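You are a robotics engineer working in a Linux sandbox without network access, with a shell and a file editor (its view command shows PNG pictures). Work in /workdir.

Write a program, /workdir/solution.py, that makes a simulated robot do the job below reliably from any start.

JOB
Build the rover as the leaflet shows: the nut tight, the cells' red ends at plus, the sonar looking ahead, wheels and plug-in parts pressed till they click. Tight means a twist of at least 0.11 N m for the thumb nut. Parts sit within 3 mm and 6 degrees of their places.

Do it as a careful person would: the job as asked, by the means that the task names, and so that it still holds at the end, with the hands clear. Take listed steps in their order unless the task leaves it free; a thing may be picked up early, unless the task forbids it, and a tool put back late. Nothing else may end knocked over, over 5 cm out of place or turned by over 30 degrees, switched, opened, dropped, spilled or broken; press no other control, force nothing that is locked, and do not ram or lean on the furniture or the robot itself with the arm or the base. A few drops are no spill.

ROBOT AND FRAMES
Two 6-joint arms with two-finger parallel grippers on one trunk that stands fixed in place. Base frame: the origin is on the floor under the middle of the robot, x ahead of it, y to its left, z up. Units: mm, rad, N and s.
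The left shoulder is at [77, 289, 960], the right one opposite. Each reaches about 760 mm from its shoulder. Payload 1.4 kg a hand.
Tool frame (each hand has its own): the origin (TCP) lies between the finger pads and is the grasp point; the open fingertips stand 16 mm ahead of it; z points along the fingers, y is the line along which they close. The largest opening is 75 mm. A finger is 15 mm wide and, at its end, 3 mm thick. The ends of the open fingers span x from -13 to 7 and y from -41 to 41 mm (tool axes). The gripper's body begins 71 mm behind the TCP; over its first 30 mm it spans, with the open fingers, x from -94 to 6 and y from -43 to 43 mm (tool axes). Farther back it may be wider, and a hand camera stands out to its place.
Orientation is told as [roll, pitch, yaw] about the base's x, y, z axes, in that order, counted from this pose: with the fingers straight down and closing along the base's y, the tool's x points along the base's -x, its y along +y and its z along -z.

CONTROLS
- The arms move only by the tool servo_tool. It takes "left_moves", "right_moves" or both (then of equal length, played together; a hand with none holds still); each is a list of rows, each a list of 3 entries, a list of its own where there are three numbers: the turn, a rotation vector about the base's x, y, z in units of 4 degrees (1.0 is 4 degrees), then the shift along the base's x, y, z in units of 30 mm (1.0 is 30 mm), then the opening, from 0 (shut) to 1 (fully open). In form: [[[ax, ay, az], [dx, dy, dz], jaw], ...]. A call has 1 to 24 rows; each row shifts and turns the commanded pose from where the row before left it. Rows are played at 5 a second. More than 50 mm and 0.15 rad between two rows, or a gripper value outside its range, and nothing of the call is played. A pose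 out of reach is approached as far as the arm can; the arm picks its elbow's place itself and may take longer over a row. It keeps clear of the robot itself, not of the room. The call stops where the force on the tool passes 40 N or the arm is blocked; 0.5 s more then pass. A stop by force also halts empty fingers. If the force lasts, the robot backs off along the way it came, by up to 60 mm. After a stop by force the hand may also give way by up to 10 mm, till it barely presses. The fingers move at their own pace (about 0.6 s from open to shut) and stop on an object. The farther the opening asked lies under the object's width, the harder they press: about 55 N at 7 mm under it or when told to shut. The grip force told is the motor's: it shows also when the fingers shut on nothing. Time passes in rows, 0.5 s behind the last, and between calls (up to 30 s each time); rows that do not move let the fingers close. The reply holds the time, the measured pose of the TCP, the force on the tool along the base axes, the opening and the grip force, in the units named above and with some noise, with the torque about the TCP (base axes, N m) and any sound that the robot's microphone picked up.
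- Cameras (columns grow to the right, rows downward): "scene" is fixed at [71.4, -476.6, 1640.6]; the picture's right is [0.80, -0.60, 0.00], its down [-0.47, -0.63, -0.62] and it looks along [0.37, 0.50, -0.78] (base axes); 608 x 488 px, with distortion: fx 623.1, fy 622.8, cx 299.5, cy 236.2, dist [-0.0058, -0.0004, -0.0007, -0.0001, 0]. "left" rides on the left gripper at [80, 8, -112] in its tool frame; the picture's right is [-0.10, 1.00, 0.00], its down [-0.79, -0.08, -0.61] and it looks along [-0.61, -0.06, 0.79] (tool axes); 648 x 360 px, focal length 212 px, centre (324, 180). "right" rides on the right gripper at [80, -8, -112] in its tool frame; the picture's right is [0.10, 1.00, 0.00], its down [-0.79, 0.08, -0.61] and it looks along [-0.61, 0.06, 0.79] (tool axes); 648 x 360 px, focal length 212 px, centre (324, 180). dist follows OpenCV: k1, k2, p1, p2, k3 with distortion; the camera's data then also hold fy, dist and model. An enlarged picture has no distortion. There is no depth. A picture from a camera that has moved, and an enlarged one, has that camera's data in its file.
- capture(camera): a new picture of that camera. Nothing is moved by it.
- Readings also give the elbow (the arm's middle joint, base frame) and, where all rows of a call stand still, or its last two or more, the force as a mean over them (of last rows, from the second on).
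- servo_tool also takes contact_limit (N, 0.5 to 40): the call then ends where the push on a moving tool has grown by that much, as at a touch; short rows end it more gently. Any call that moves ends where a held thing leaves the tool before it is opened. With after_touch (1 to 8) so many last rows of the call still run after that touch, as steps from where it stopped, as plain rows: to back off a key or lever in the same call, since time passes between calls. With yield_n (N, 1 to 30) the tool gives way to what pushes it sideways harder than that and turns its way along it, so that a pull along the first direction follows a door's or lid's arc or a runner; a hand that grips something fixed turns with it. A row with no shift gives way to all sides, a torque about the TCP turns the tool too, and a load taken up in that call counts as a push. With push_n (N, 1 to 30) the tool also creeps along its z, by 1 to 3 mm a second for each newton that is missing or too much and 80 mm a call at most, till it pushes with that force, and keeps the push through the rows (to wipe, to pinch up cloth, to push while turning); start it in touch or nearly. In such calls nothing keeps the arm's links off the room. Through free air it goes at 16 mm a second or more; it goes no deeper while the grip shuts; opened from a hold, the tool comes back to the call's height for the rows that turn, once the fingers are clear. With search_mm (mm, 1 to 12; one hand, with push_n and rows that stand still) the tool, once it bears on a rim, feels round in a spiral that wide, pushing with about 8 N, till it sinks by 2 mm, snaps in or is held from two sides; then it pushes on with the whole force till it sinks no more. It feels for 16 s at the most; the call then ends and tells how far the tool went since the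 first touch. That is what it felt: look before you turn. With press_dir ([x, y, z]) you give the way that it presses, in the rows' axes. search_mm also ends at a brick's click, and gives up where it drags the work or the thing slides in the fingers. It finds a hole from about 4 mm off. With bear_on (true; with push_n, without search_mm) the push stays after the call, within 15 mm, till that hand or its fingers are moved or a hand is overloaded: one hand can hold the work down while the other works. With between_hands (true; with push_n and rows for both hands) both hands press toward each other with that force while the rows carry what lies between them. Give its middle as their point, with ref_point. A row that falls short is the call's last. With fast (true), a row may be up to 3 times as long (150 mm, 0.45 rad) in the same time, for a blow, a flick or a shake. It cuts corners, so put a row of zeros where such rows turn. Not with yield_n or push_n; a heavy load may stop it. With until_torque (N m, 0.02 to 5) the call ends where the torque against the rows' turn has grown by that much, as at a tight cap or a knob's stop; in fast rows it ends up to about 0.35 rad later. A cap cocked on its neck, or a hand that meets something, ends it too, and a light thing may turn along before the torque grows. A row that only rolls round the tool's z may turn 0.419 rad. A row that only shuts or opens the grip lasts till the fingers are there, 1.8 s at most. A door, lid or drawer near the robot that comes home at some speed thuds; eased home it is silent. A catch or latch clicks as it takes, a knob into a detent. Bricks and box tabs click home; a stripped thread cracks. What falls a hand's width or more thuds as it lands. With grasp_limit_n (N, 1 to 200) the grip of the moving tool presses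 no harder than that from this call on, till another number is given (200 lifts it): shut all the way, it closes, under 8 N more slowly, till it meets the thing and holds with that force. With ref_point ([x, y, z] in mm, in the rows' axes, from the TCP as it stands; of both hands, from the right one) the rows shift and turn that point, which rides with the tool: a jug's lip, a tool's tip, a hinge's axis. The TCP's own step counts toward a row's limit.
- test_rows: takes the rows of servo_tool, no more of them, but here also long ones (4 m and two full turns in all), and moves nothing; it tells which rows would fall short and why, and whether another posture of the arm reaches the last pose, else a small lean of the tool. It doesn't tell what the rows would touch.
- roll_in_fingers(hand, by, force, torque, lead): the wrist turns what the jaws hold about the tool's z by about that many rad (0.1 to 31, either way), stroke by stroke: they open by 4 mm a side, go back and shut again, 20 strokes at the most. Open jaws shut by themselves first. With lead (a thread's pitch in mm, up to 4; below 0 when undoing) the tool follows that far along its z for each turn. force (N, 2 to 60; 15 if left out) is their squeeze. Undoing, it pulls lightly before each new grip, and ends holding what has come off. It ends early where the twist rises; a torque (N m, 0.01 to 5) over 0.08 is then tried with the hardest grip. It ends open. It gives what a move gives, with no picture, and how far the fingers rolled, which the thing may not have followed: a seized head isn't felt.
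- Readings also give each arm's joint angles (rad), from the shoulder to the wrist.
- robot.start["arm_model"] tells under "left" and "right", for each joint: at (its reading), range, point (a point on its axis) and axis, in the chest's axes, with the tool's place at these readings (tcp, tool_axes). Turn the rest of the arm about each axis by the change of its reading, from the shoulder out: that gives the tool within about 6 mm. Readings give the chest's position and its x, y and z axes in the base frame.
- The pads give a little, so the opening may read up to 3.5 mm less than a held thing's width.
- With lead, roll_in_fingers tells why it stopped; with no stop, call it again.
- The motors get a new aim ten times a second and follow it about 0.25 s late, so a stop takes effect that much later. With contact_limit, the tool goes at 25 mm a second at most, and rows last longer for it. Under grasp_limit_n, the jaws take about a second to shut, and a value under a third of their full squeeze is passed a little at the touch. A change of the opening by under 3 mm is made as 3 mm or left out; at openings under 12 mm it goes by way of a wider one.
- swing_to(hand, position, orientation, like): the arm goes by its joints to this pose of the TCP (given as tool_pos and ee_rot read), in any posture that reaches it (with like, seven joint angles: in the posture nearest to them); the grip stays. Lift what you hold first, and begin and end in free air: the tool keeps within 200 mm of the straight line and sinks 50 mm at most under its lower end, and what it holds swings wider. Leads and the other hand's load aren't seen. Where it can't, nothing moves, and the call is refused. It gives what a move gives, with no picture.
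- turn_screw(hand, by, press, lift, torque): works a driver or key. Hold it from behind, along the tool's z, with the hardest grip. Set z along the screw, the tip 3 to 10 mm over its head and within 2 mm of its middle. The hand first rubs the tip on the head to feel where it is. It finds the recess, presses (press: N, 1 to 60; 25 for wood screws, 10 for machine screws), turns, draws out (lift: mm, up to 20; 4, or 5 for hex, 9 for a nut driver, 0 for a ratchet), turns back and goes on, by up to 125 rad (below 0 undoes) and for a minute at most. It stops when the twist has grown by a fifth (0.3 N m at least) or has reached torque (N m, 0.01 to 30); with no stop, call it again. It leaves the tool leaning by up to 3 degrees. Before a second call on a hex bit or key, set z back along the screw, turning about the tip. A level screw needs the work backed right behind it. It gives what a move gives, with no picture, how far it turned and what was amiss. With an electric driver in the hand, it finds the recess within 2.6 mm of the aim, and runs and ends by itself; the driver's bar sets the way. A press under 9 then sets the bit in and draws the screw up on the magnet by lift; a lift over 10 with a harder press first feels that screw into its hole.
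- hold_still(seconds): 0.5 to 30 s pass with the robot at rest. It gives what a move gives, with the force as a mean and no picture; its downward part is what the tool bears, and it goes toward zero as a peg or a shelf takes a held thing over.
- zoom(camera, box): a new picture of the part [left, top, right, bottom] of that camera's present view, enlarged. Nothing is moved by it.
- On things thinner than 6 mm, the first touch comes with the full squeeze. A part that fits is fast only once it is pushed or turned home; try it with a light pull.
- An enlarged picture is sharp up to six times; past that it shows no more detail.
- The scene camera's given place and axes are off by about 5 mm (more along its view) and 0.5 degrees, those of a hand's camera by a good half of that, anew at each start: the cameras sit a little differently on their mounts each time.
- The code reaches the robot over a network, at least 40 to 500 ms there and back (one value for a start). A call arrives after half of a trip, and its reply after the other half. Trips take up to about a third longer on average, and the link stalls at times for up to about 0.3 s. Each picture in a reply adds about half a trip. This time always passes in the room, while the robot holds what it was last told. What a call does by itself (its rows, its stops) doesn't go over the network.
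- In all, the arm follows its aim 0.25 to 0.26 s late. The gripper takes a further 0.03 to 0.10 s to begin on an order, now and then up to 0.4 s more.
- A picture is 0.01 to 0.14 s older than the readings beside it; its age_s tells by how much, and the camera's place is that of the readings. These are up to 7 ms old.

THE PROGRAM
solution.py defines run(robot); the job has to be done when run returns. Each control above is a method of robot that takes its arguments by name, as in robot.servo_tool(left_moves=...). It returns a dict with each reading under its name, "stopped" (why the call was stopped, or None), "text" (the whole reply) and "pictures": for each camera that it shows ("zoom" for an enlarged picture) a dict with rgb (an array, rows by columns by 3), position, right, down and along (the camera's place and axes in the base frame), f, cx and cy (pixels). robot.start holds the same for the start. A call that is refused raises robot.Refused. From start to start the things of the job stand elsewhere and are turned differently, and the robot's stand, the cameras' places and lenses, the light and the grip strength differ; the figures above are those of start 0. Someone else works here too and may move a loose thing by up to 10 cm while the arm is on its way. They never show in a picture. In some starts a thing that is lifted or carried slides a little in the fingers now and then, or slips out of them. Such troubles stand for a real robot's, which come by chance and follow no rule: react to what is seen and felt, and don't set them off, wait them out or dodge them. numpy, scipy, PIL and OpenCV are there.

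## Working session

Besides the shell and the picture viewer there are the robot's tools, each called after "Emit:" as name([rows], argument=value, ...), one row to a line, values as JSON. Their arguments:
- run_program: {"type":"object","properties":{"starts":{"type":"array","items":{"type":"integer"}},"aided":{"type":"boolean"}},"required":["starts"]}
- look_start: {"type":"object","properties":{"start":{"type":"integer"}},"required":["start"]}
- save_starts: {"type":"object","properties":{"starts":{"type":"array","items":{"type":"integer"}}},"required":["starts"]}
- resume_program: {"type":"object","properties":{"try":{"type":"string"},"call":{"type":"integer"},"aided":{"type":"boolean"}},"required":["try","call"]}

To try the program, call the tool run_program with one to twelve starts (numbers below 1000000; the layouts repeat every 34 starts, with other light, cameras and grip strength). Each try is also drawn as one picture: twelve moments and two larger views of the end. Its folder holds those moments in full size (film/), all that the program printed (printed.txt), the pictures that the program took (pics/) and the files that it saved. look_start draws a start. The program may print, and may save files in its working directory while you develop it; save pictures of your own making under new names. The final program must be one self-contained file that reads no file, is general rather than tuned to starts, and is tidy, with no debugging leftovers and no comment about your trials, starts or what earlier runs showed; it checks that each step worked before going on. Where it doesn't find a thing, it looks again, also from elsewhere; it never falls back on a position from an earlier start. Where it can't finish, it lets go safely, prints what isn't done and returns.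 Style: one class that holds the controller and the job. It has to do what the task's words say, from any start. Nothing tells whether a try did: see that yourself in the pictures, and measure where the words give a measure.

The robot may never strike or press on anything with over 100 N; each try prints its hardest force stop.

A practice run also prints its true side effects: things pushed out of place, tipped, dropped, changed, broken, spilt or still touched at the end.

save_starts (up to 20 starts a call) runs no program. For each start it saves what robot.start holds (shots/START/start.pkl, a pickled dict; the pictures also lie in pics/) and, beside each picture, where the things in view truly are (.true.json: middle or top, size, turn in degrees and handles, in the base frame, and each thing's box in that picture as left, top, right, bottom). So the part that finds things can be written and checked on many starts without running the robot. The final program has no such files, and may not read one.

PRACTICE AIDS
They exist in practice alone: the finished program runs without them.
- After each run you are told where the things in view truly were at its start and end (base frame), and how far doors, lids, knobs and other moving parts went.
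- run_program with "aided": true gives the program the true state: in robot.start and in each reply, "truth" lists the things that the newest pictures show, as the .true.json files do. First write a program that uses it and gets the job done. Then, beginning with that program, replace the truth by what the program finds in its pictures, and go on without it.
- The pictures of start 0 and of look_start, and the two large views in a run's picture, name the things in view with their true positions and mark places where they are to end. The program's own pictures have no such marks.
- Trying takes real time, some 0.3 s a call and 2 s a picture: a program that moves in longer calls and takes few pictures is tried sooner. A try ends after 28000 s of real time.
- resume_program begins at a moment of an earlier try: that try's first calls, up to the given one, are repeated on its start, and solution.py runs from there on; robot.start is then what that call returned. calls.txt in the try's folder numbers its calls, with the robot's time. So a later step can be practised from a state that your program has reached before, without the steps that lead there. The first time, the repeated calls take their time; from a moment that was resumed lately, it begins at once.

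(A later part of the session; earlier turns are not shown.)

```bash
cd /workdir; cat src/k_job.py src/j_steps.py
```

```text
    # ------------------------------------------------------------ the job

    def tell_ends(self, part):
        """Find the top of a line sensor by its label, and that of the sonar by how high its eyes sit."""
        axes, twin = part.pose[:3, :3], frame(axes=turn(Y, 180))
        arm = self.look_from(part.pose[:3, 3], 140, 400, lambda ways: np.minimum(np.abs(ways @ axes[:, 2]), 0.8)
                             - (part.kind is SONAR) * 0.6 * ways @ axes[:, 1])
        pic = self.photo(arm, part.pose[:3, 3], 70)
        if not self.see_part(pic, part, 4, 8):
            part.pose = part.pose @ twin
            if not self.see_part(pic, part, 4, 8):
                self.lose(part, "is not where it was")
        local = inverse(pic.pose) @ part.pose
        if part.kind is SENSOR:
            end, steps = np.sign(inverse(local)[2, 3]), np.linspace(-4, 4, 9)
            face = carry(local, [[(x, y, 13 * end) for x in steps] for y in steps])
            dark, bright = np.percentile(colours_at(pic.rgb, pixels(pic, face)).mean(axis=-1), (15, 90))
            marks, part.ends_told = (end * (bright - 1.5 * dark - 10), 0), True
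        else:
            marks = [fit(pic, SONAR.shape, pose, self.scenery(pic, part), None, spread(0.5, 1), (1.0, 0.7)).metal
                     for pose in (local, local @ twin)]
            part.ends_told = abs(axes[2, 2]) > 0.7
        self.tell("ends", part, pic, marks)
        if marks[1] > marks[0]:
            part.pose = part.pose @ twin

    def mount_part(self, part):
        """Bring a part to a free seat of its kind, by way of as many new grips as it needs."""
        taken = [other.seat[:3, 3] for other in self.parts if other.seat is not None]
        seats = [seat for seat in part.kind.seats if not any(np.allclose(seat[:3, 3], place, atol=1) for place in taken)]
        if part.kind is WHEEL:
            seats = [seat @ frame(axes=turn(X, degrees)) for seat in seats for degrees in (0, -15, 15)]
        for _ in range(7):
            if part.kind in (SENSOR, SONAR) and not part.ends_told:
                self.tell_ends(part)
            move = self.plan(part, seats)
            self.tell("plan", part, move)
            self.take(part, move)
            if move.seating:
                return self.seat(part, move)
            self.put_down(part, move)
        raise Setback(f"the {part.kind.name} cannot be brought to its seat")

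    def search(self):
        """Look for the missing parts from many places, beginning where the last one was lost."""
        middle = self.chassis[:3, 3]
        near = middle if self.lost_at is None else np.r_[self.lost_at[:2], self.table()]
        places = [np.array([x, y, self.table()]) for x in (340, 480, 620) for y in range(-450, 451, 180)]
        for place in [near, middle] * 2 + sorted(places, key=lambda place: np.linalg.norm(place - near)):
            slant = Z + 0.5 * unit(self.random.normal(size=3))
            arm = self.look_from(place, 240, 520, lambda ways: ways @ slant)
            self.scan(arm, self.lost_at is not None)
            if self.missing() and self.lost_at is not None and np.linalg.norm(place - middle) < 130:
                self.gather_strays(arm)
            if not self.missing():
                break
        self.chart()
        if self.missing():
            self.lost_at = near
            raise Setback(f"a {self.missing()[0].name} is nowhere to be seen")

    def recover(self):
        """After a setback: get the hands free and clear, and see where the chassis is."""
        self.relax(*self.arms)
        for arm in self.arms:
            if arm.load and (arm.load.seat is not None or self.width(arm) < arm.load.width - 4):
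                if arm.load.seat is None:
                    self.check_load(arm)
                self.let_go(arm, arm.load.width + 8)
            elif self.tool(arm)[2, 3] < self.table() + 70:
                if not arm.load and self.width(arm) > arm.opening + 5:
                    self.grip(arm, self.width(arm) + 9)
                self.lift(arm, 45)
        for arm in self.arms:
            if arm.load:
                self.set_aside(arm)
        try:
            self.sight_chassis(self.look_down(self.chassis[:3, 3]), self.chassis[:3, 3], 8, 3, 220)
        except Setback:
            self.find_chassis()
            self.stationed = False

    def get_ready(self):
        """Find the chassis, learn how each arm errs, and survey the table."""
        for arm in self.arms:
            self.swing(arm, self.motors(arm))
        self.find_chassis()
        for arm in self.arms:
            self.overlook(arm, 420, self.chassis[1, 3] + np.sign(arm.root[1]) * 200)
            if not (self.learn_mount(arm) and self.calibrate(arm)):
                raise Setback(f"the {arm.side} camera does not show the chassis well")
        self.survey()
        self.ready = True

    def next_step(self):
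        """What is to be done next in the leaflet's order, as words and a call; None once the rover is built."""
        if not self.ready:
            return "find the parts", self.get_ready
        if self.missing():
            return f"find the {self.missing()[0].name}", self.search
        if not self.stationed:
            return "bring the chassis within reach", self.station
        for kind in LEAFLET_ORDER:
            parts = [part for part in self.parts if part.kind is kind]
            proud = [part for part in parts if part.seat is not None and not part.fast]
            loose = [part for part in parts if part.seat is None]
            if proud and kind not in (NUT, WHEEL):
                return f"press the {kind.name} home", functools.partial(self.press_home, proud[0])
            if loose:
                return f"mount the {kind.name}", functools.partial(self.mount_part, min(loose, key=lambda part: part.pose[0, 3]))
            if proud and kind is NUT:
                return "tighten the thumb nut", functools.partial(self.tighten, proud[0])
            if proud:
                return "press the wheels home", functools.partial(self.squeeze_wheels, parts)
        return None

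    def build(self):
        setbacks, shaken = collections.Counter(), False
        while step := self.next_step():
            words, call = step
            if setbacks[words] > 5 or setbacks.total() > 30:
                break
            try:
                if shaken:
                    shaken = False
                    if self.ready:
                        self.recover()
                    continue
                self.tell("step", words)
                call()
            except Setback as setback:
                print(f"Setback ({words}): {setback}.")
                setbacks[words], shaken = setbacks[words] + 1, True
        self.retire()
        print(f"Not done: {step[0]}, and what follows that in the leaflet." if step else "The rover is built.")

    def retire(self):
        """Let go of what is held, and draw both arms back."""
        for arm in self.arms:
            for action in (self.set_aside,) * bool(arm.load) + (lambda arm: self.route(arm, arm.home, 2),):
                with contextlib.suppress(Setback):
                    action(arm)

    # ------------------------------------------------------------ work for two hands

    def bracing(self, arm, points, way, obstacles):
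        """Tool poses for shut fingers to push a way at one of the points, with their costs."""
        turns = np.array(list(itertools.product(range(0, 360, 20), (0, 15, 30, 45, 55, 65), range(0, 360, 30))))
        axes = Rotation.from_euler("ZYZ", turns, degrees=True).as_matrix() @ DOWN
        tools = np.array([frame(point, a) for point in points for a in axes]) @ frame(-TIP)
        backed = tools.copy()
        backed[:, :3, 3] -= 12 * way
        costs = self.costs(arm, backed, 0, obstacles) + 3 * (1 - tools[:, :3, 2] @ way)
        best = np.argsort(costs)[:min(400, np.isfinite(costs).sum())]
        return tools[best], costs[best]

    def plan_strokes(self, nut):
        """The arm that turns the nut, its poses on the chassis through a stroke, and the other arm's pose."""
        obstacles, best = self.obstacles(nut), (np.inf, None)
        ring = np.array([nut.seat @ frame((0, 0, -2), turn(Z, -a) @ DOWN) @ frame(-TIP) for a in range(0, 720, 10)])
        for arm in self.arms:
            other, costs = self.partner(arm), self.costs(arm, self.chassis @ ring, 36, obstacles)
            braces, brace_costs = self.bracing(other, carry(self.chassis, [(-20, MIDDLE, DECK), (0, FRONT, DECK + 6)]), -Z, obstacles)
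            angles = solve(arm, self.chassis @ ring)[0]
            rooms = np.array([clearance(other, solve(other, braces)[0], arm, at[None]) for at in angles[:36]] * 2)
            for first, count in itertools.product(range(36), (7, 10, 13, 16)):
                stroke = np.s_[first:first + count]
                room = rooms[stroke].min(axis=0)
                total = costs[stroke].max() + brace_costs + np.where(room > 25, np.maximum(0, 70 - room) / 15, np.inf) + 24 / count
                if len(total) and total.min() < best[0]:
                    best = total.min(), (arm, ring[stroke], braces[total.argmin()])
                    self.facts = arm.side, count, round(total.min(), 1), round(room[total.argmin()])
        if best[1] is None:
            raise Setback("there is no room to turn the nut")
        return best[1]

    def hold_down(self, arm, goal):
        """Press the chassis on the table with shut fingers."""
        arm.opening, point = 0.0, carry(goal, TIP)
        self.travel(arm, solve(arm, shifted(goal, 35 * Z))[0], 2)
        self.settle(arm, shifted(goal, 10 * Z), 3, 5)
        self.glide(arm, shifted(goal, -8 * Z), 4, 1)
        self.push(arm, point, np.linspace(0, -min(15, self.strength(arm, self.joints(arm), point, -Z, 75)) * Z, 7))

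    def twist(self, arm):
        """The torque with which a hand turns clockwise, the friction of its wrist included."""
        return self.reading[arm.side + "_moment"][2]

    def see_nut(self, arm, nut):
        """How far the nut stands above its seat."""
        self.inspect(self.sight_chassis(arm, self.pose_of(nut)[:3, 3], 5, 2, 110), nut)
        return nut.proud

    def stroke(self, arm, poses, firm):
        """Take the nut at the first of the poses and turn it through the others; gives the highest twist.

        A light grip slips before the thread can come to harm. A firm one goes in small steps, and ends once the nut is tight.
        """
        if np.greater(apart(self.tool(arm), self.chassis @ poses[0]), (9, 15)).any():
            self.lift(arm, 25)
            self.route(arm, solve(arm, shifted(self.chassis @ poses[0], 25 * Z))[0], 2)
        self.settle(arm, self.chassis @ poses[0], 1.5, 1.5)
        self.grip(arm, 0, grasp_limit_n=200 if firm else 10)
        shift = gap(self.chassis @ poses[0], self.tool(arm))[:3] * (1, 1, 0) - 2 * Z
        path, twist = solve(arm, np.array([shifted(self.chassis @ pose, shift) for pose in poses]))[0], 0
        for done in range(1, len(path)) if firm else [len(path) - 1]:
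            self.follow(arm, path[done if firm else 1:done + 1], 1)
            twist = max(twist, self.twist(arm))
            if twist > TIGHT:
                break
        self.tell("twist", firm, done, round(twist, 2), self.width(arm), self.heard)
        self.grip(arm, 38)
        self.swing(arm, self.motors(arm))
        self.follow(arm, solve(arm, np.array([shifted(self.chassis @ pose, 2 * Z) for pose in poses[:done][::-1]]))[0], 2)
        return twist

    def tighten(self, nut):
        """Run the nut down and tighten it with one hand, while the other keeps the chassis from turning along."""
        arm, poses, brace = self.plan_strokes(nut)
        other, twist, stiff = self.partner(arm), 0, 0
        self.hold_down(other, brace)
        arm.opening = 38.0
        self.route(arm, solve(arm, shifted(self.chassis @ poses[0], 25 * Z))[0], 2)
        for _ in range(360 // len(poses)):
            height = self.see_nut(arm, nut)
            self.tell("height", round(height, 1), self.chassis[:2, 3])
            twist = self.stroke(arm, poses, height < 0.3 or twist > 0.1)
            stiff += twist > 0.17 and height < 1
            if stiff > 2 or (stiff and twist > TIGHT):
                nut.fast = self.see_nut(arm, nut) < 1
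                break
        self.lift(arm, 45)
        self.relax(other)
        self.lift(other, 45)
        if not nut.fast:
            raise Setback("the nut is not tight")

    def together(self, paths):
        """Follow a path of true joint angles with each arm at the same time."""
        commands = [np.array(self.commands(arm, path)) for arm, path in zip(self.arms, paths)]
        rows = np.arange(max(map(len, commands)))
        self.send([(arm, angles[np.minimum(rows, len(angles) - 1)]) for arm, angles in zip(self.arms, commands)], 2)

    def plan_squeeze(self, wheels):
        """For each arm, the wheel on its side and the tool's pose in that wheel's frame from which it pushes hardest."""
        obstacles, grips = self.obstacles(*wheels), []
        poses = np.array([frame(-5 * lean[:, 2], lean @ turn(Y, tilt) @ turn(Z, spin) @ DOWN) @ frame(-TIP)
                          for lean in (turn(X, a) for a in range(-30, 31, 10)) for tilt in range(30, 60, 5) for spin in (0, 180)])
        for arm, wheel in zip(self.arms, sorted(wheels, key=lambda wheel: -self.pose_of(wheel)[1, 3])):
            pose = self.pose_of(wheel) @ frame(wheel.proud * X)
            costs = np.maximum(*(self.costs(arm, pose @ frame(mm * X) @ poses, 54, obstacles) for mm in (0, 22)))
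            if np.isinf(costs.min()):
                raise Setback("there is no room to press the wheels")
            costs -= [self.strength(arm, angles, pose[:3, 3], pose[:3, 0]) / 4 for angles in solve(arm, pose @ poses)[0]]
            grips.append((arm, wheel, poses[costs.argmin()]))
        return grips

    def see_wheels(self, wheels):
        self.loosen_chassis(3, 2)
        arm = self.look_from(carry(self.chassis, (0, AXLE, 22)), 200, 420, lambda ways: ways[:, 2] - np.abs(ways @ self.chassis[:3, 0]))
        for wheel in wheels:
            self.inspect(self.sight_chassis(arm, self.pose_of(wheel)[:3, 3], 5, 2), wheel)

    def squeeze_wheels(self, wheels):
        """Take a wheel in each hand and press both home at once, each hand holding against the other."""
        self.see_wheels(wheels)
        grips = self.plan_squeeze(wheels)

        def beside(wheel, hold, mm, up=0):
            return shifted(self.pose_of(wheel) @ frame((wheel.proud + mm) * X) @ hold, up * Z)

        for arm, wheel, hold in grips:
            arm.opening = 58.0
            self.route(arm, solve(arm, beside(wheel, hold, 26, 40))[0], 3)
            self.settle(arm, beside(wheel, hold, 22), 2, 2)
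            self.see_chassis(self.photo(arm, self.pose_of(wheel)[:3, 3], 170), 4, 1)
            self.glide(arm, beside(wheel, hold, 0, 1), 5)
            self.settle(arm, beside(wheel, hold, 0), 1.5, 2)
        for arm in self.arms:
            arm.opening = 0.0
        self.send([(arm, []) for arm in self.arms], 6, grasp_limit_n=200)
        self.tell("gripped", [self.width(arm) for arm in self.arms])
        force = 0
        if all(abs(self.width(arm) - 42) < 2.5 for arm in self.arms):
            pushes = [self.loaded(arm, self.pose_of(wheel)[:3, 3], -self.pose_of(wheel)[:3, 0]) for arm, wheel, _ in grips]
            force = self.bear_till_snap(pushes, 10)
            if force:
                self.bear(pushes, force, force + 4)
            self.relax(*self.arms)
        for arm in self.arms:
            arm.opening = 58.0
        self.send([(arm, []) for arm in self.arms], 4)
        self.together([self.straight(arm, shifted(self.tool(arm), 25 * self.pose_of(wheel)[:3, 0] + 10 * Z), 6) for arm, wheel, _ in grips])
        for arm in self.arms:
            self.lift(arm, 50)
        self.see_wheels(wheels)
        for wheel in wheels:
            wheel.fast = wheel.proud < (1.0 if force else 0.5)
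        if not all(wheel.fast for wheel in wheels):
            raise Setback("a wheel is not pressed home")

    def press_home(self, part):
        """Press a part that stands proud of its seat with the fingertips."""
        top = self.pose_of(part)[:3, 3] + part.kind.size[2] / 2 * Z
        options = [(arm, *self.bracing(arm, [top], -Z, self.obstacles())) for arm in self.arms]
        options = [(costs[0] + np.linalg.norm(top - arm.root) / 100, arm, tools[0]) for arm, tools, costs in options if len(tools)]
        if not options:
            raise Setback(f"there is no room to press the {part.kind.name}")
        _, arm, tool = min(options, key=lambda option: option[0])
        tool, arm.opening = inverse(self.chassis) @ tool, 5.0
        self.travel(arm, solve(arm, shifted(self.chassis @ tool, 30 * Z))[0], 3)
        self.inspect(self.sight_chassis(arm, top), part)
        self.settle(arm, shifted(self.chassis @ tool, (4 + max(0, part.proud)) * Z), 1, 2)
        self.heard = ""
        self.sweep(arm, SHOULDER, 9, -Z)
        snapped = "snap" in self.heard or self.press(arm, top, part.kind.push or 6)
        self.lift(arm, 45)
        self.inspect(self.sight_chassis(arm, top), part)
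        part.fast = snapped or part.proud < 0.6
        if not part.fast:
            raise Setback(f"the {part.kind.name} does not click")
```

```bash
cd /workdir; cat src/f_motion.py src/i_handle.py
```

```text
# ---------------------------------------------------------------- the controller and the job

STIFFNESS = np.array([80e3, 80e3, 80e3, 10e3, 10e3, 10e3])
FRICTION = np.array([[-0.004, -0.025, -0.011, -0.008, -0.010, -0.007], [0.004, 0.020, 0.008, 0.008, 0.010, 0.008]])
JERKS = np.array([0.003, 0.003, 0.006, 0.002, 0.0013, 0.002])
JOINT_CHOICES = np.array(list(itertools.product((0, 1), repeat=6))[1:])
HEADING, SHOULDER, WRIST = 0, 1, np.arange(6) > 2
SLACK = np.array([-0.0025, -0.0005, -0.0005, -0.0008, -0.0015, -0.0007])
SAG = np.array([0, 0.025, 0.025, 0.011, 0.009, 0])
CHASSIS_SLOTS = np.s_[60:64]
FOLDED = np.array([0.0, -0.1, 1.75, 1.25, 0.0, 0.0])
FULL_OPENING = 75.0
TIGHT = 0.24


class Setback(Exception):
    """A step that did not work and may be tried again."""


@dataclasses.dataclass(eq=False)
class Part:
    """A part with its pose on the table, its seat on the chassis, or its pose and width between the fingers.

    floor is how high over the table it rests, or None if it does not lie flat on a known level.
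    """

    kind: SimpleNamespace
    pose: np.ndarray
    floor: float = None
    seat: np.ndarray = None
    fast: bool = False
    proud: float = 0.0
    ends_told: bool = False
    held: np.ndarray = None
    taken: np.ndarray = None
    width: float = 0.0


class RoverBuilder:
    """Builds the rover with two soft arms, steering by the cameras on the hands."""

    def __init__(self, robot):
        self.robot, self.reading, self.heard = robot, dict(robot.start), ""
        self.arms = [arm_geometry(robot.start, side) for side in ("left", "right")]
        for k, (arm, side) in enumerate(zip(self.arms, ("left", "right"))):
            arm.side, arm.as_read = side, arm_geometry(robot.start, side)
            arm.joint_slots, arm.mount_slots, arm.base_slots = (np.s_[30 * k + a:30 * k + b] for a, b in ((0, 18), (18, 24), (24, 30)))
            arm.aim, arm.opening, arm.load, arm.trend = read_tool(robot.start, side), FULL_OPENING, None, np.zeros(6)
            arm.lens = picture(robot.start["pictures"][side])
            arm.mount, arm.table_tint = inverse(arm.aim) @ arm.lens.pose, None
            arm.home = FOLDED + (np.sign(arm.root[1]) * 0.75, 0, 0, 0, 0, 0)
        # What is learnt on the way: the errors of each arm's joints, camera and base, then where the chassis lies.
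        self.adopt(np.r_[np.tile(np.r_[np.zeros(6), SLACK, SAG, np.zeros(10), -0.013, 0], 2), 500, 0, 740, 0])
        doubts = np.r_[[0.012] * 3, [0.05] * 3, [0.001] * 6, 0.6 * SAG, [3] * 3, [0.005] * 3, [5] * 3, 0.005, 0.007, 0]
        causes = np.diag(np.r_[doubts, doubts, 100, 100, 20, 1])
        # A wrist that is out of true shows less at the fingertips than its lever would have it.
        causes[[24, 54], [3, 33]] = 250 * doubts[3]
        self.doubt = causes @ causes.T
        self.chassis, self.parts, self.lost_at, self.random = np.eye(4), [], None, np.random.default_rng(0)
        self.ready = self.stationed = False
        self.ground = np.where(MAP_PLACES[..., 0] > 480, 300, 100).astype(np.float32)
        self.bare, self.wood, self.board, self.kept_clear = np.zeros((4, *MAP_SHAPE), bool)

    # ------------------------------------------------------------ where the hands are

    def adopt(self, learnt):
        self.learnt = learnt
        for arm in self.arms:
            arm.base = nudged(frame(arm.root), learnt[arm.base_slots]) @ frame(-arm.root)

    def motors(self, arm):
        return arm.zero + arm.signs * np.array(self.reading[arm.side + "_joint angles"])[JOINTS]

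    def command(self, arm):
        return solve(arm.as_read, arm.aim)[0]

    def bend(self, arm, angles, trend):
        return bends(arm, angles, trend) @ self.learnt[arm.joint_slots]

    def joints(self, arm):
        """The true joint angles."""
        motors = self.motors(arm)
        return motors + self.bend(arm, motors, arm.trend)

    def tool(self, arm):
        return links(arm, self.joints(arm))[0]

    def mount(self, arm):
        return nudged(arm.mount, self.learnt[arm.mount_slots])

    def width(self, arm):
        return self.reading[arm.side + "_width"]

    def force(self, arm):
        return np.array(self.reading.get(arm.side + "_mean force", self.reading[arm.side + "_wrist_force"]))

    def table(self):
        return self.learnt[CHASSIS_SLOTS][2]

    def feasible(self, arm, tools):
        """The true joint angles for tool poses, and how many rad they keep from the joints' ends and full stretch.

        The pose as it truly is has to be within the arm's range as well as the pose as it is read.
        """
        angles = solve(arm, tools)[0]
        both = np.array([angles - self.learnt[arm.joint_slots][:6], solve(arm.as_read, tools)[0]])
        room = np.minimum(both - arm.limits[:, 0], arm.limits[:, 1] - both).min(axis=-1)
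        return angles, np.minimum(room, both[..., 2] - 0.25).min(axis=0)

    # ------------------------------------------------------------ moving

    def note(self, reply):
        self.reading = reply
        self.heard += str(reply.get("heard", ""))

    def send(self, commands, still=0, **options):
        """Play equally long lists of joint commands, given as (arm, list) pairs, and then rows that stand still."""
        rows = {}
        for arm, angles in commands:
            allowed = np.clip(np.reshape(angles, (-1, 6)), arm.limits[:, 0] + 0.03, arm.limits[:, 1] - 0.03)
            allowed[:, 2] = np.maximum(allowed[:, 2], 0.15)
            aims = [arm.aim, *links(arm.as_read, allowed)[0]]
            rows[arm.side] = [gap(a, b) for a, b in zip(aims, aims[1:])] + [np.zeros(6)] * still
        steps = np.array(list(rows.values()))
        sizes = np.maximum(np.linalg.norm(steps[..., :3], axis=-1) / 48, np.linalg.norm(steps[..., 3:], axis=-1) / 0.145)
        cuts = np.maximum(1, np.ceil(sizes.max(axis=0))).astype(int)
        steps = np.repeat(steps / cuts[:, None], cuts, axis=1)
        for first in range(0, steps.shape[1], 24):
            moves = {}
            for (arm, _), part in zip(commands, steps[:, first:first + 24]):
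                moves[arm.side + "_moves"] = [[(s[3:] / np.radians(4)).tolist(), (s[:3] / 30).tolist(),
                                               arm.opening / FULL_OPENING] for s in part]
                arm.aim = functools.reduce(nudged, part, arm.aim)
            self.note(self.robot.servo_tool(**moves, **options))
            if self.reading["stopped"]:
                self.halted([arm for arm, _ in commands])

    def halted(self, arms):
        reason = self.reading["stopped"]
        for arm in arms:
            if arm.load and arm.load.seat is not None:
                arm.opening, arm.load = min(FULL_OPENING, self.width(arm) + 9), None
                self.note(self.robot.servo_tool(**{arm.side + "_moves": [[[0, 0, 0], [0, 0, 0], arm.opening / FULL_OPENING]] * 3}))
            self.free(arm)
        raise Setback(reason)

    def free(self, arm):
        """After a call that leaves the commanded pose unknown: rise into free air and command a known one."""
        for _ in range(4):
            low = read_tool(self.reading, arm.side)[2, 3]
            rise = [[[0, 0, 0], [0, 0, 0.5], arm.opening / FULL_OPENING]] * 4
            self.note(self.robot.servo_tool(**{arm.side + "_moves": rise}))
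            if read_tool(self.reading, arm.side)[2, 3] > low + 30:
                break
        arm.aim = read_tool(self.reading, arm.side)
        self.swing(arm, self.motors(arm))

    def swing(self, arm, motors):
        """Command joint angles outright. Rows only add to the commanded pose, which so drifts over time."""
        aim = links(arm.as_read, motors)[0]
        orientation = Rotation.from_matrix(aim[:3, :3] @ DOWN).as_euler("xyz")
        try:
            self.note(self.robot.swing_to(hand=arm.side, position=aim[:3, 3].tolist(), orientation=orientation.tolist(),
                                          like=list(self.reading[arm.side + "_joint angles"])))
            arm.aim = aim
        except self.robot.Refused:
            pass

    def eased(self, arm):
        """The command that holds the arm where it is, with no heavy joint about to slip."""
        motors = self.motors(arm)
        return np.clip(self.command(arm), *motors + FRICTION * (2, 0.6, 0.6, 0.8, 2, 2))

    def commands(self, arm, path):
        """Commands that take the joints along a path of true angles, leading each by what its friction needs.

        The first of them only takes up the friction, so that the joints set off together.
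        """
        here, command, result = self.joints(arm), self.eased(arm), []
        for angles in path:
            moving = np.abs(angles - here) > 0.0003
            arm.trend = np.where(moving, np.sign(angles - here), arm.trend)
            for at in [angles] if result else [here, angles]:
                lead = np.where(arm.trend > 0, FRICTION[1], FRICTION[0]) - self.bend(arm, at - self.learnt[arm.joint_slots][:6], arm.trend)
                command = np.where(moving, at + lead, command)
                result.append(command)
            here = np.where(moving, angles, here)
        return result

    def straight(self, arm, goal, step):
        """True joint angles along the straight way to a tool pose, at most step mm apart."""
        start = self.tool(arm)
        way = gap(start, goal)
        n = int(max(np.linalg.norm(way[:3]) / step, np.linalg.norm(way[3:]) / 0.1)) + 1
        return solve(arm, np.array([nudged(start, way * (k + 1) / n) for k in range(n)]))[0]

    def follow(self, arm, path, still=2):
        self.send([(arm, self.commands(arm, path))], still)

    def glide(self, arm, goal, step=12, still=2):
        self.follow(arm, self.straight(arm, goal, step), still)

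    def best_step(self, arm, point, miss, weights, choices):
        """The joint step against a miss at a point. The joints move in jerks, so only those that help are used."""
        effects = choices[:, None] * (weights @ jacobian(arm, self.joints(arm), point))
        normal = effects.transpose(0, 2, 1) @ effects + 80 * np.eye(6)
        steps = -np.linalg.solve(normal, (weights @ miss @ effects)[..., None])[..., 0]
        left = np.sum((weights @ miss + np.einsum("nij,nj->ni", effects, steps)) ** 2, axis=1)
        return steps[np.argmin(left + np.sum((effects * JERKS) ** 2, axis=(1, 2)) + 80 * np.sum(steps ** 2, axis=1))]

    def trim(self, arm, measure, point, ways, mm, along, tries=9, wrist_only=False):
        """Correct a miss at a point of the tool till it is within so many mm beside some ways, and along them.

        The wrist's joints always take a run-up from the same side, so that their friction is the same each time.
        """
        weights, marks, boost = (6 if wrist_only else 32) * np.eye(6), np.full(6, np.nan), np.zeros(6)
        choices = JOINT_CHOICES[:7] if wrist_only else JOINT_CHOICES
        free = np.linalg.pinv(ways) @ ways
        weights[:3, :3] = np.eye(3) - (1 - min(0.6, mm / along)) * free
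        for leeway in np.linspace(1, 2, tries):
            miss = measure() / leeway
            if (np.linalg.norm([miss[:3] - free @ miss[:3], free @ miss[:3], miss[3:]], axis=1) < (mm, along, 0.035)).all():
                return True
            before, miss = self.joints(arm), miss * leeway
            step = self.best_step(arm, carry(self.tool(arm), point), miss, weights, choices)
            fine, wrist = np.abs(step).max() < 0.025, WRIST & (np.abs(step) > 0.0004)
            ends = self.commands(arm, [before + step + np.sign(step) * boost])
            rows = np.linspace(*ends, int(np.linalg.norm(miss[:3]) / 4) + 3)
            if fine:
                fresh = self.motors(arm) + step + FRICTION[1]
                marks = np.where(wrist, np.where(np.isnan(marks), fresh, marks + step), marks)
                run_up = np.c_[[1, 1, 0.3, 0.1, 0]] * (FRICTION[0] - FRICTION[1] - 0.004 - np.maximum(step, 0))
                rows = np.where(wrist, marks + run_up, ends[0] + np.c_[[0, 0, 0.4, 0.8, 1]] * (ends[1] - ends[0]))
                arm.trend = np.where(wrist, 1.0, arm.trend)
            else:
                marks[:] = np.nan
            self.send([(arm, rows)], 1)
            self.tell("trim", fine, step, self.joints(arm) - before)
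            boost = (boost + 0.003) * (~WRIST & (step != 0) & ((self.joints(arm) - before) * step < 0.25 * step ** 2))
        return False

    def settle(self, arm, goal, mm=1.5, along=2.0):
        """Come down to a tool pose by the arm's own readings."""
        if apart(self.tool(arm), goal)[0] > 10:
            self.glide(arm, shifted(goal, 2 * Z), 10)
        self.trim(arm, lambda: gap(goal @ frame(TIP), self.tool(arm) @ frame(TIP)), TIP, [Z], mm, along, 5)

    def arc(self, arm, joint, point, toward):
        """The way that a point goes when one joint alone moves it, which is the steadiest move of the arm."""
        way = unit(jacobian(arm, self.joints(arm), point)[:3, joint])
        return way * np.sign(way @ toward)

    def sweep(self, arm, joint, mm, toward):
        """Move the tool so many mm by one joint alone."""
        angles = self.joints(arm)
        motion = jacobian(arm, angles, self.tool(arm)[:3, 3])[:3, joint]
        step = mm / np.linalg.norm(motion) * np.sign(motion @ toward)
        self.follow(arm, angles + np.linspace(0, step, 4)[1:, None] * np.eye(6)[joint])

    def grip(self, arm, opening, **options):
        still = 3 if abs(opening - self.width(arm)) < 15 and not options else 6
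        arm.opening = float(np.clip(opening, 0, FULL_OPENING))
        self.send([(arm, [])], still, **options)

    def joint_path(self, arm, corners):
        """Joint angles through the corners, spaced so that each is one row from the last."""
        path = []
        for a, b in zip(corners, corners[1:]):
            tools = links(arm, np.linspace(a, b, 9))[0]
            mm, degrees = np.max([apart(p, q) for p, q in zip(tools, tools[1:])], axis=0) * 8
            path += list(np.linspace(a, b, int(max(mm / 40, degrees / 7.5)) + 2)[1:])

    def travel(self, arm, goal, still=2):
        """Go through free air to true joint angles, drawing the arm up and in as far as the things on the way need."""
        other = self.partner(arm)
        if np.abs(self.joints(other) - other.home).max() > 0.15:
            self.route(other, other.home, 0)
        self.route(arm, goal, still)

    def partner(self, arm):
        return self.arms[arm is self.arms[0]]

    def route(self, arm, goal, still):
        start, heights, other = self.joints(arm), grown(self.heights(), 14), self.partner(arm)
        points = np.vstack(hand_points(max(arm.opening, self.width(arm))))
        if arm.load:
            points = np.vstack([points, carry(arm.load.held, arm.load.kind.shape.corners[::3])])

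        def room(path):
            tools, joints, _ = links(arm, path)
            wrists = joints[:, 3:5] - 60 * Z
            return np.min([headroom(heights, tools, points), (wrists[..., 2] - heights[cells_of(wrists)]).min(axis=1),
                           clearance(arm, path, other, self.joints(other)[None])], axis=0)

        def drawn(angles, share):
            return angles + share * (FOLDED - angles) * (0, 1, 1, 1, share, 0)

        enough, best = min(20, room(np.array([start, goal])).min() - 2), None
        for share in (0, 0.1, 0.2, 0.35, 0.5, 0.75, 1):
            path = self.joint_path(arm, [start, drawn(start, share), drawn(goal, share), goal] if share else [start, goal])
            rooms = room(np.vstack([path, (path[1:] + path[:-1]) / 2]))
            mark = min(rooms.min() - enough, np.percentile(rooms, 40) - (20 if len(path) > 4 else enough))
            if best is None or mark > best[0]:
                best = mark, path
            if mark >= 0:
                break
        self.swing(arm, self.command(arm))
        self.follow(arm, best[1], still)

    def lift(self, arm, mm, still=0):
        """Rise straight up, as far toward mm as the arm reaches."""
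        tool = self.tool(arm)
        goals = np.array([shifted(tool, h * Z) for h in np.linspace(mm, 0.25 * mm, 4)])
        self.glide(arm, goals[np.argmax(self.feasible(arm, goals)[1] > -0.05)], 10, still)

    def pushing(self, arm, angles, point, force):
        """What to add to the commands for the hand to push with a force at a point."""
        return force @ jacobian(arm, angles, point)[:3] / STIFFNESS

    def heights(self, *without):
        """A map of how high things stand."""
        heights = self.ground + np.float32(self.table())
        stamp(heights, CHASSIS, self.chassis)
        for part in self.parts:
            if part not in without and not any(arm.load is part for arm in self.arms):
                stamp(heights, part.kind.shape, self.pose_of(part))
        return heights

    def pose_of(self, part):
        return part.pose if part.seat is None else self.chassis @ part.seat

    # ------------------------------------------------------------ taking and putting

    def see_part(self, pic, part, mm, degrees):
        """Look for a part that lies within so many mm and degrees of where it was last seen."""
        flat = part.floor is not None
        guess = laid_flat(part.kind, part.pose, self.table() + part.floor) if flat else part.pose
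        seen = self.match(pic, part.kind.shape, guess, self.scenery(pic, part), (mm, mm, 0.8 if flat else 2),
                          (0.5, 0.5, degrees) if flat else degrees, seek=2.5 * mm,
                          turns=10 * np.arange(-(degrees // 8), degrees // 8 + 1))
        self.tell("part", part, pic, seen, guess)
        if seen.score > part.kind.likeness:
            part.pose = seen.pose
        return seen.score > part.kind.likeness

    def see_load(self, pic):
        """Find how the part sits between the fingers: as it was taken, unless it has clearly slid since."""
        part = pic.arm.load

        def sought(mm, degrees):
            return self.match(pic, part.kind.shape, pic.tool @ part.taken, self.scenery(pic, part), (mm, 0.4, mm),
                              (1, degrees, 1), pic.tool[:3, :3], seek=2 * mm)

        seen = sought(1.0, 2)
        if seen.score < 0.8 and (slid := sought(5, 12)).score > max(seen.score + 0.12, part.kind.likeness):
            seen, part.taken = slid, inverse(pic.tool) @ slid.pose
        self.tell("load", part, pic, seen)
        if seen.score > 0.7 * part.kind.likeness:
            part.held = inverse(pic.tool) @ seen.pose
        return seen.score > 0.7 * part.kind.likeness

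    def eye_load(self, arm):
        self.check_load(arm)
        return self.see_load(self.photo(arm, carry(self.tool(arm), arm.load.held[:3, 3]), 50 + arm.load.kind.size.max()))

    def take(self, part, move):
        arm, hold, kind = move.arm, move.hold, part.kind
        part.pose, arm.opening = frame(part.pose[:3, 3], move.start[:3, :3]), min(FULL_OPENING, hold.width + 12)

        def above(mm):
            return shifted(part.pose @ hold.pose, mm * Z)

        self.travel(arm, solve(arm, above(30))[0], 3)
        if not self.see_part(self.photo(arm, part.pose[:3, 3], 90), part, 4, 8):
            self.lose(part, "is not where it was")
        self.settle(arm, above(kind.depth + 4 + (kind.shape.corners @ upward(part.pose)).max()), 2.5, 6)
        self.settle(arm, above(0))
        if self.see_part(self.photo(arm, part.pose[:3, 3], 70), part, 1.5, 2):
            self.settle(arm, above(0))
        held = inverse(self.tool(arm)) @ part.pose
        across = held[:3, :3] @ hold.pose[:3, 1]
        part.taken = part.held = nudged(held, np.r_[-held[1, 3] * Y, np.cross(across, Y)])
        self.grip(arm, 0, grasp_limit_n=200)
        self.tell("grip", part, hold.width, self.width(arm), gap(inverse(hold.pose), part.held))
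        if not -4.5 < self.width(arm) - hold.width < 1.5:
            self.let_go(arm, hold.width + 12)
            self.lose(part, "was missed by the fingers")
        arm.load, part.width = part, self.width(arm)
        self.lift(arm, 40, 2)
        self.eye_load(arm)
        part.taken = part.held

    def let_go(self, arm, opening):
        self.grip(arm, opening)
        arm.load = None
        self.lift(arm, 45)

    def lose(self, part, how):
        self.parts.remove(part)
        self.lost_at = self.pose_of(part)[:3, 3]
        raise Setback(f"the {part.kind.name} {how}")

    def check_load(self, arm):
        if self.width(arm) < arm.load.width - 4:
            part, arm.load = arm.load, None
            part.pose = self.tool(arm) @ part.held
            self.lose(part, "slipped out of the fingers")

    def put_down(self, part, move):
        arm = move.arm
        self.travel(arm, solve(arm, shifted(move.goal @ inverse(part.held), 25 * Z))[0], 3)
        self.eye_load(arm)
        goal = move.goal @ inverse(part.held)
        self.settle(arm, shifted(goal, 4 * Z), 3, 3)
        self.glide(arm, shifted(goal, -3 * Z), 2)
        self.push(arm, move.goal[:3, 3], [-Z, -2 * Z])
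        self.relax(arm)
        part.pose, part.floor = move.goal, 0.0
        self.let_go(arm, part.width + 11)
        if not self.see_part(self.photo(arm, part.pose[:3, 3], 80), part, 3, 8):
            self.lose(part, "is not where it was put")

    def set_aside(self, arm):
        """Put a load down on the table much as it is held."""
        part = arm.load
        obstacles, pose = self.obstacles(part), self.tool(arm) @ part.held
        poses, costs = resting_poses(part.kind, upward(pose), self.free_spots(part, obstacles))
        poses = poses.reshape(-1, 4, 4)
        costs = costs.ravel() + self.costs(arm, poses @ inverse(part.held), part.width + 8, obstacles)
        if np.isinf(costs.min()):
            raise Setback(f"there is no room to put the {part.kind.name} down")
        self.put_down(part, SimpleNamespace(arm=arm, goal=poses[costs.argmin()]))

    def sight_load(self, arm, seat):
        """By how much the load misses a pose in the chassis's frame."""
        self.check_load(arm)
        if not self.see_load(self.sight_chassis(arm, carry(self.chassis, seat[:3, 3]), span=110)):
            raise Setback(f"the {arm.load.kind.name} has turned in the fingers")
        miss = gap(seat, inverse(self.chassis) @ self.tool(arm) @ arm.load.held)
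        self.tell("miss", arm.load, miss)
        return miss

    def line_up(self, arm, pose, ways, mm, along, **options):
        """Hold the load at a pose in the chassis's frame, by sight."""
        def measure():
            return np.kron(np.eye(2), self.chassis[:3, :3]) @ self.sight_load(arm, pose)

        return self.trim(arm, measure, arm.load.held[:3, 3], ways, mm, along, **options)

    def approach(self, arm, pose, ways, mm, along):
        self.glide(arm, shifted(self.chassis @ pose @ inverse(arm.load.held), 3 * Z), 6, 1)
        return self.line_up(arm, pose, ways, mm, along)

    def lower_in(self, arm, mouth):
        """Line the load up over the mouth of its seat, let it down by the shoulder alone, and wiggle it in."""
        point = carry(self.chassis, mouth[:3, 3])
        down = self.arc(arm, SHOULDER, point, -Z)
        if self.approach(arm, shifted(mouth, -4 * down @ self.chassis[:3, :3]), [down], 0.6, 2.2):
            self.sweep(arm, SHOULDER, 9, -Z)
            circle = [2 * turn(Z, degrees)[0] - 3 * Z for degrees in range(0, 600, 60)]
            self.push(arm, point, [-1.5 * Z, -3 * Z, *circle, -4 * Z])

    def slide_on(self, arm, mouth):
        """Stand a wheel on the table, raise it from there to its shaft by the wrist, and sweep it on to that."""
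        point, inward, axes = carry(self.chassis, mouth[:3, 3]), way_in(WHEEL, mouth), self.chassis[:3, :3]
        down, across = self.arc(arm, SHOULDER, point, -Z), self.arc(arm, HEADING, point, axes @ inward)
        start = shifted(mouth, 0.7 * inward + 0.2 * Z - 10 * across @ axes)
        self.approach(arm, shifted(start, -4 * down @ axes), [down, across], 1.2, 2.5)
        self.sweep(arm, SHOULDER, self.sight_load(arm, mouth)[2] + 4, -Z)
        # A new grip takes the wheel's pressure off the table.
        self.grip(arm, arm.load.width + 5)
        self.grip(arm, 0)
        self.line_up(arm, start, [across], 0.3, 7, tries=6, wrist_only=True)
        miss = self.sight_load(arm, mouth)[:3]
        for _ in range(3):
            self.sweep(arm, HEADING, 5 - min(0, miss @ inward) / (across @ axes @ inward), across)
            miss = self.sight_load(arm, mouth)[:3]
            if miss @ inward > 1.2:
                return self.glide(arm, shifted(self.tool(arm), 11 * axes @ inward), 2)
            if miss @ inward > -1 and np.linalg.norm(np.cross(miss, inward)) > 1.5:
                return

    def enter(self, arm, seat):
        """Bring the load into the mouth of its seat. Where it lands beside that, draw back and aim anew."""
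        kind, aside, inward = arm.load.kind, np.zeros(3), way_in(arm.load.kind, seat)
        mouth = shifted(seat, -kind.travel * inward)
        self.sight_load(arm, mouth)
        for _ in range(8):
            (self.slide_on if kind is WHEEL else self.lower_in)(arm, shifted(mouth, aside))
            miss = self.sight_load(arm, mouth)[:3]
            self.tell("force", self.force(arm), self.chassis[:2, 3])
            if miss @ inward > kind.bite and np.linalg.norm(np.cross(miss, inward)) < 2.5:
                return
            aside = (0.5 * aside - 0.3 * np.clip(miss, -2, 2) + self.random.normal(0, 0.4, 3)) * (inward == 0) * (1, 1, 0)
            self.relax(arm)
            self.glide(arm, shifted(self.tool(arm), -8 * self.chassis[:3, :3] @ inward), 4, 0)
        raise Setback(f"the {kind.name} does not go in")

    def push(self, arm, point, forces):
        """Add forces to the push at a point, one for each row."""
        self.send([(arm, self.command(arm) + self.pushing(arm, self.joints(arm), point, np.array(forces)))], 1)

    def strength(self, arm, angles, point, way, give=112):
        """The hardest push at a point that the soft arm gives before its command runs too far ahead of it."""
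        tool = links(arm, angles)[0][:3, 3]
        return min(36, give / np.linalg.norm(jacobian(arm, angles, tool)[:3] @ self.pushing(arm, angles, point, way)))

    def bear(self, pushes, start, end):
        """Take the force of each push from start to end; gives whether there was a snap."""
        ramp = np.linspace(start, end, int(abs(end - start) / 3) + 2)[1:]
        self.heard = ""
        self.send([(push.arm, push.base + np.outer(ramp, push.per_newton)) for push in pushes], 2)
        self.tell("bear", end, self.heard, [round(np.linalg.norm(self.force(push.arm))) for push in pushes])
        return "snap" in self.heard

    def bear_till_snap(self, pushes, least):
        """Push harder step by step; gives the force at the snap, or zero."""
        forces = [4, *range(least, 46, 3)]
        return next((end for start, end in zip(forces, forces[1:]) if self.bear(pushes, start, end)), 0)

    def loaded(self, arm, point, way):
        return SimpleNamespace(arm=arm, base=self.motors(arm), per_newton=self.pushing(arm, self.joints(arm), point, way))

    def press(self, arm, point, least):
        """Push down at a point till there is a snap."""
        snapped = self.bear_till_snap([self.loaded(arm, point, -Z)], least) > 0
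        self.relax(arm)
        return snapped

    def relax(self, *arms):
        """Take the push off the hands, leaving them where they are."""
        self.send([(arm, np.linspace(self.command(arm), self.motors(arm), 7)[1:]) for arm in arms], 1)

    def seat(self, part, move):
        """Put the load in its seat, and press it home if it is one that clicks."""
        arm, kind = move.arm, part.kind
        seat = inverse(move.chassis) @ move.goal
        inward = way_in(kind, seat)
        above = shifted(seat, 14 * Z - (kind.travel + 5) * inward + (kind is WHEEL) * (16 * Z - 4 * inward))
        self.travel(arm, solve(arm, self.chassis @ above @ inverse(part.held))[0], 3)
        self.heard = ""
        self.enter(arm, seat)
        home, part.seat = self.chassis @ seat, min(kind.seats, key=lambda listed: apart(listed, seat)[0])
        if kind not in (NUT, WHEEL):
            self.glide(arm, shifted(home @ inverse(part.held), -2 * Z), 3, 1)
            self.push(arm, home[:3, 3], [-2 * Z, -4 * Z])
        if kind.push:
            part.fast = "snap" in self.heard or self.press(arm, home[:3, 3], kind.push)
        self.relax(arm)
        self.let_go(arm, part.width + 8)
        self.loosen_chassis(1, 0.5)
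        self.inspect(self.sight_chassis(arm, home[:3, 3]), part)
        if kind in (MOTOR, CLAMP):
            part.fast = part.proud < 1.5

    def inspect(self, pic, part):
        """Check that a part is in its seat, and note how far it stands proud of that."""
        kind, inward = part.kind, way_in(part.kind, part.seat)
        proud = 0 if part.fast else 4 if kind in (NUT, WHEEL) else 2
        seen = self.match(pic, kind.shape, self.chassis @ shifted(part.seat, -proud * inward), self.scenery(pic, part),
                          0.7 + (proud + 1) * np.abs(inward), 2.5, self.chassis[:3, :3], seek=3 + proud)
        miss = gap(part.seat, inverse(self.chassis) @ seen.pose)
        part.proud = -miss[:3] @ inward
        self.tell("inspect", part, pic, seen, miss)
        if seen.score < 0.8 * kind.likeness:
            self.lose(part, "is not in its seat")
        if np.linalg.norm(np.cross(miss[:3], inward)) > 3.5 or part.proud > kind.travel - 1.5:
            part.pose, part.floor, part.seat, part.fast = seen.pose, None, None, False
            raise Setback(f"the {kind.name} is beside its seat")

    def tell(self, *args):
        pass
```

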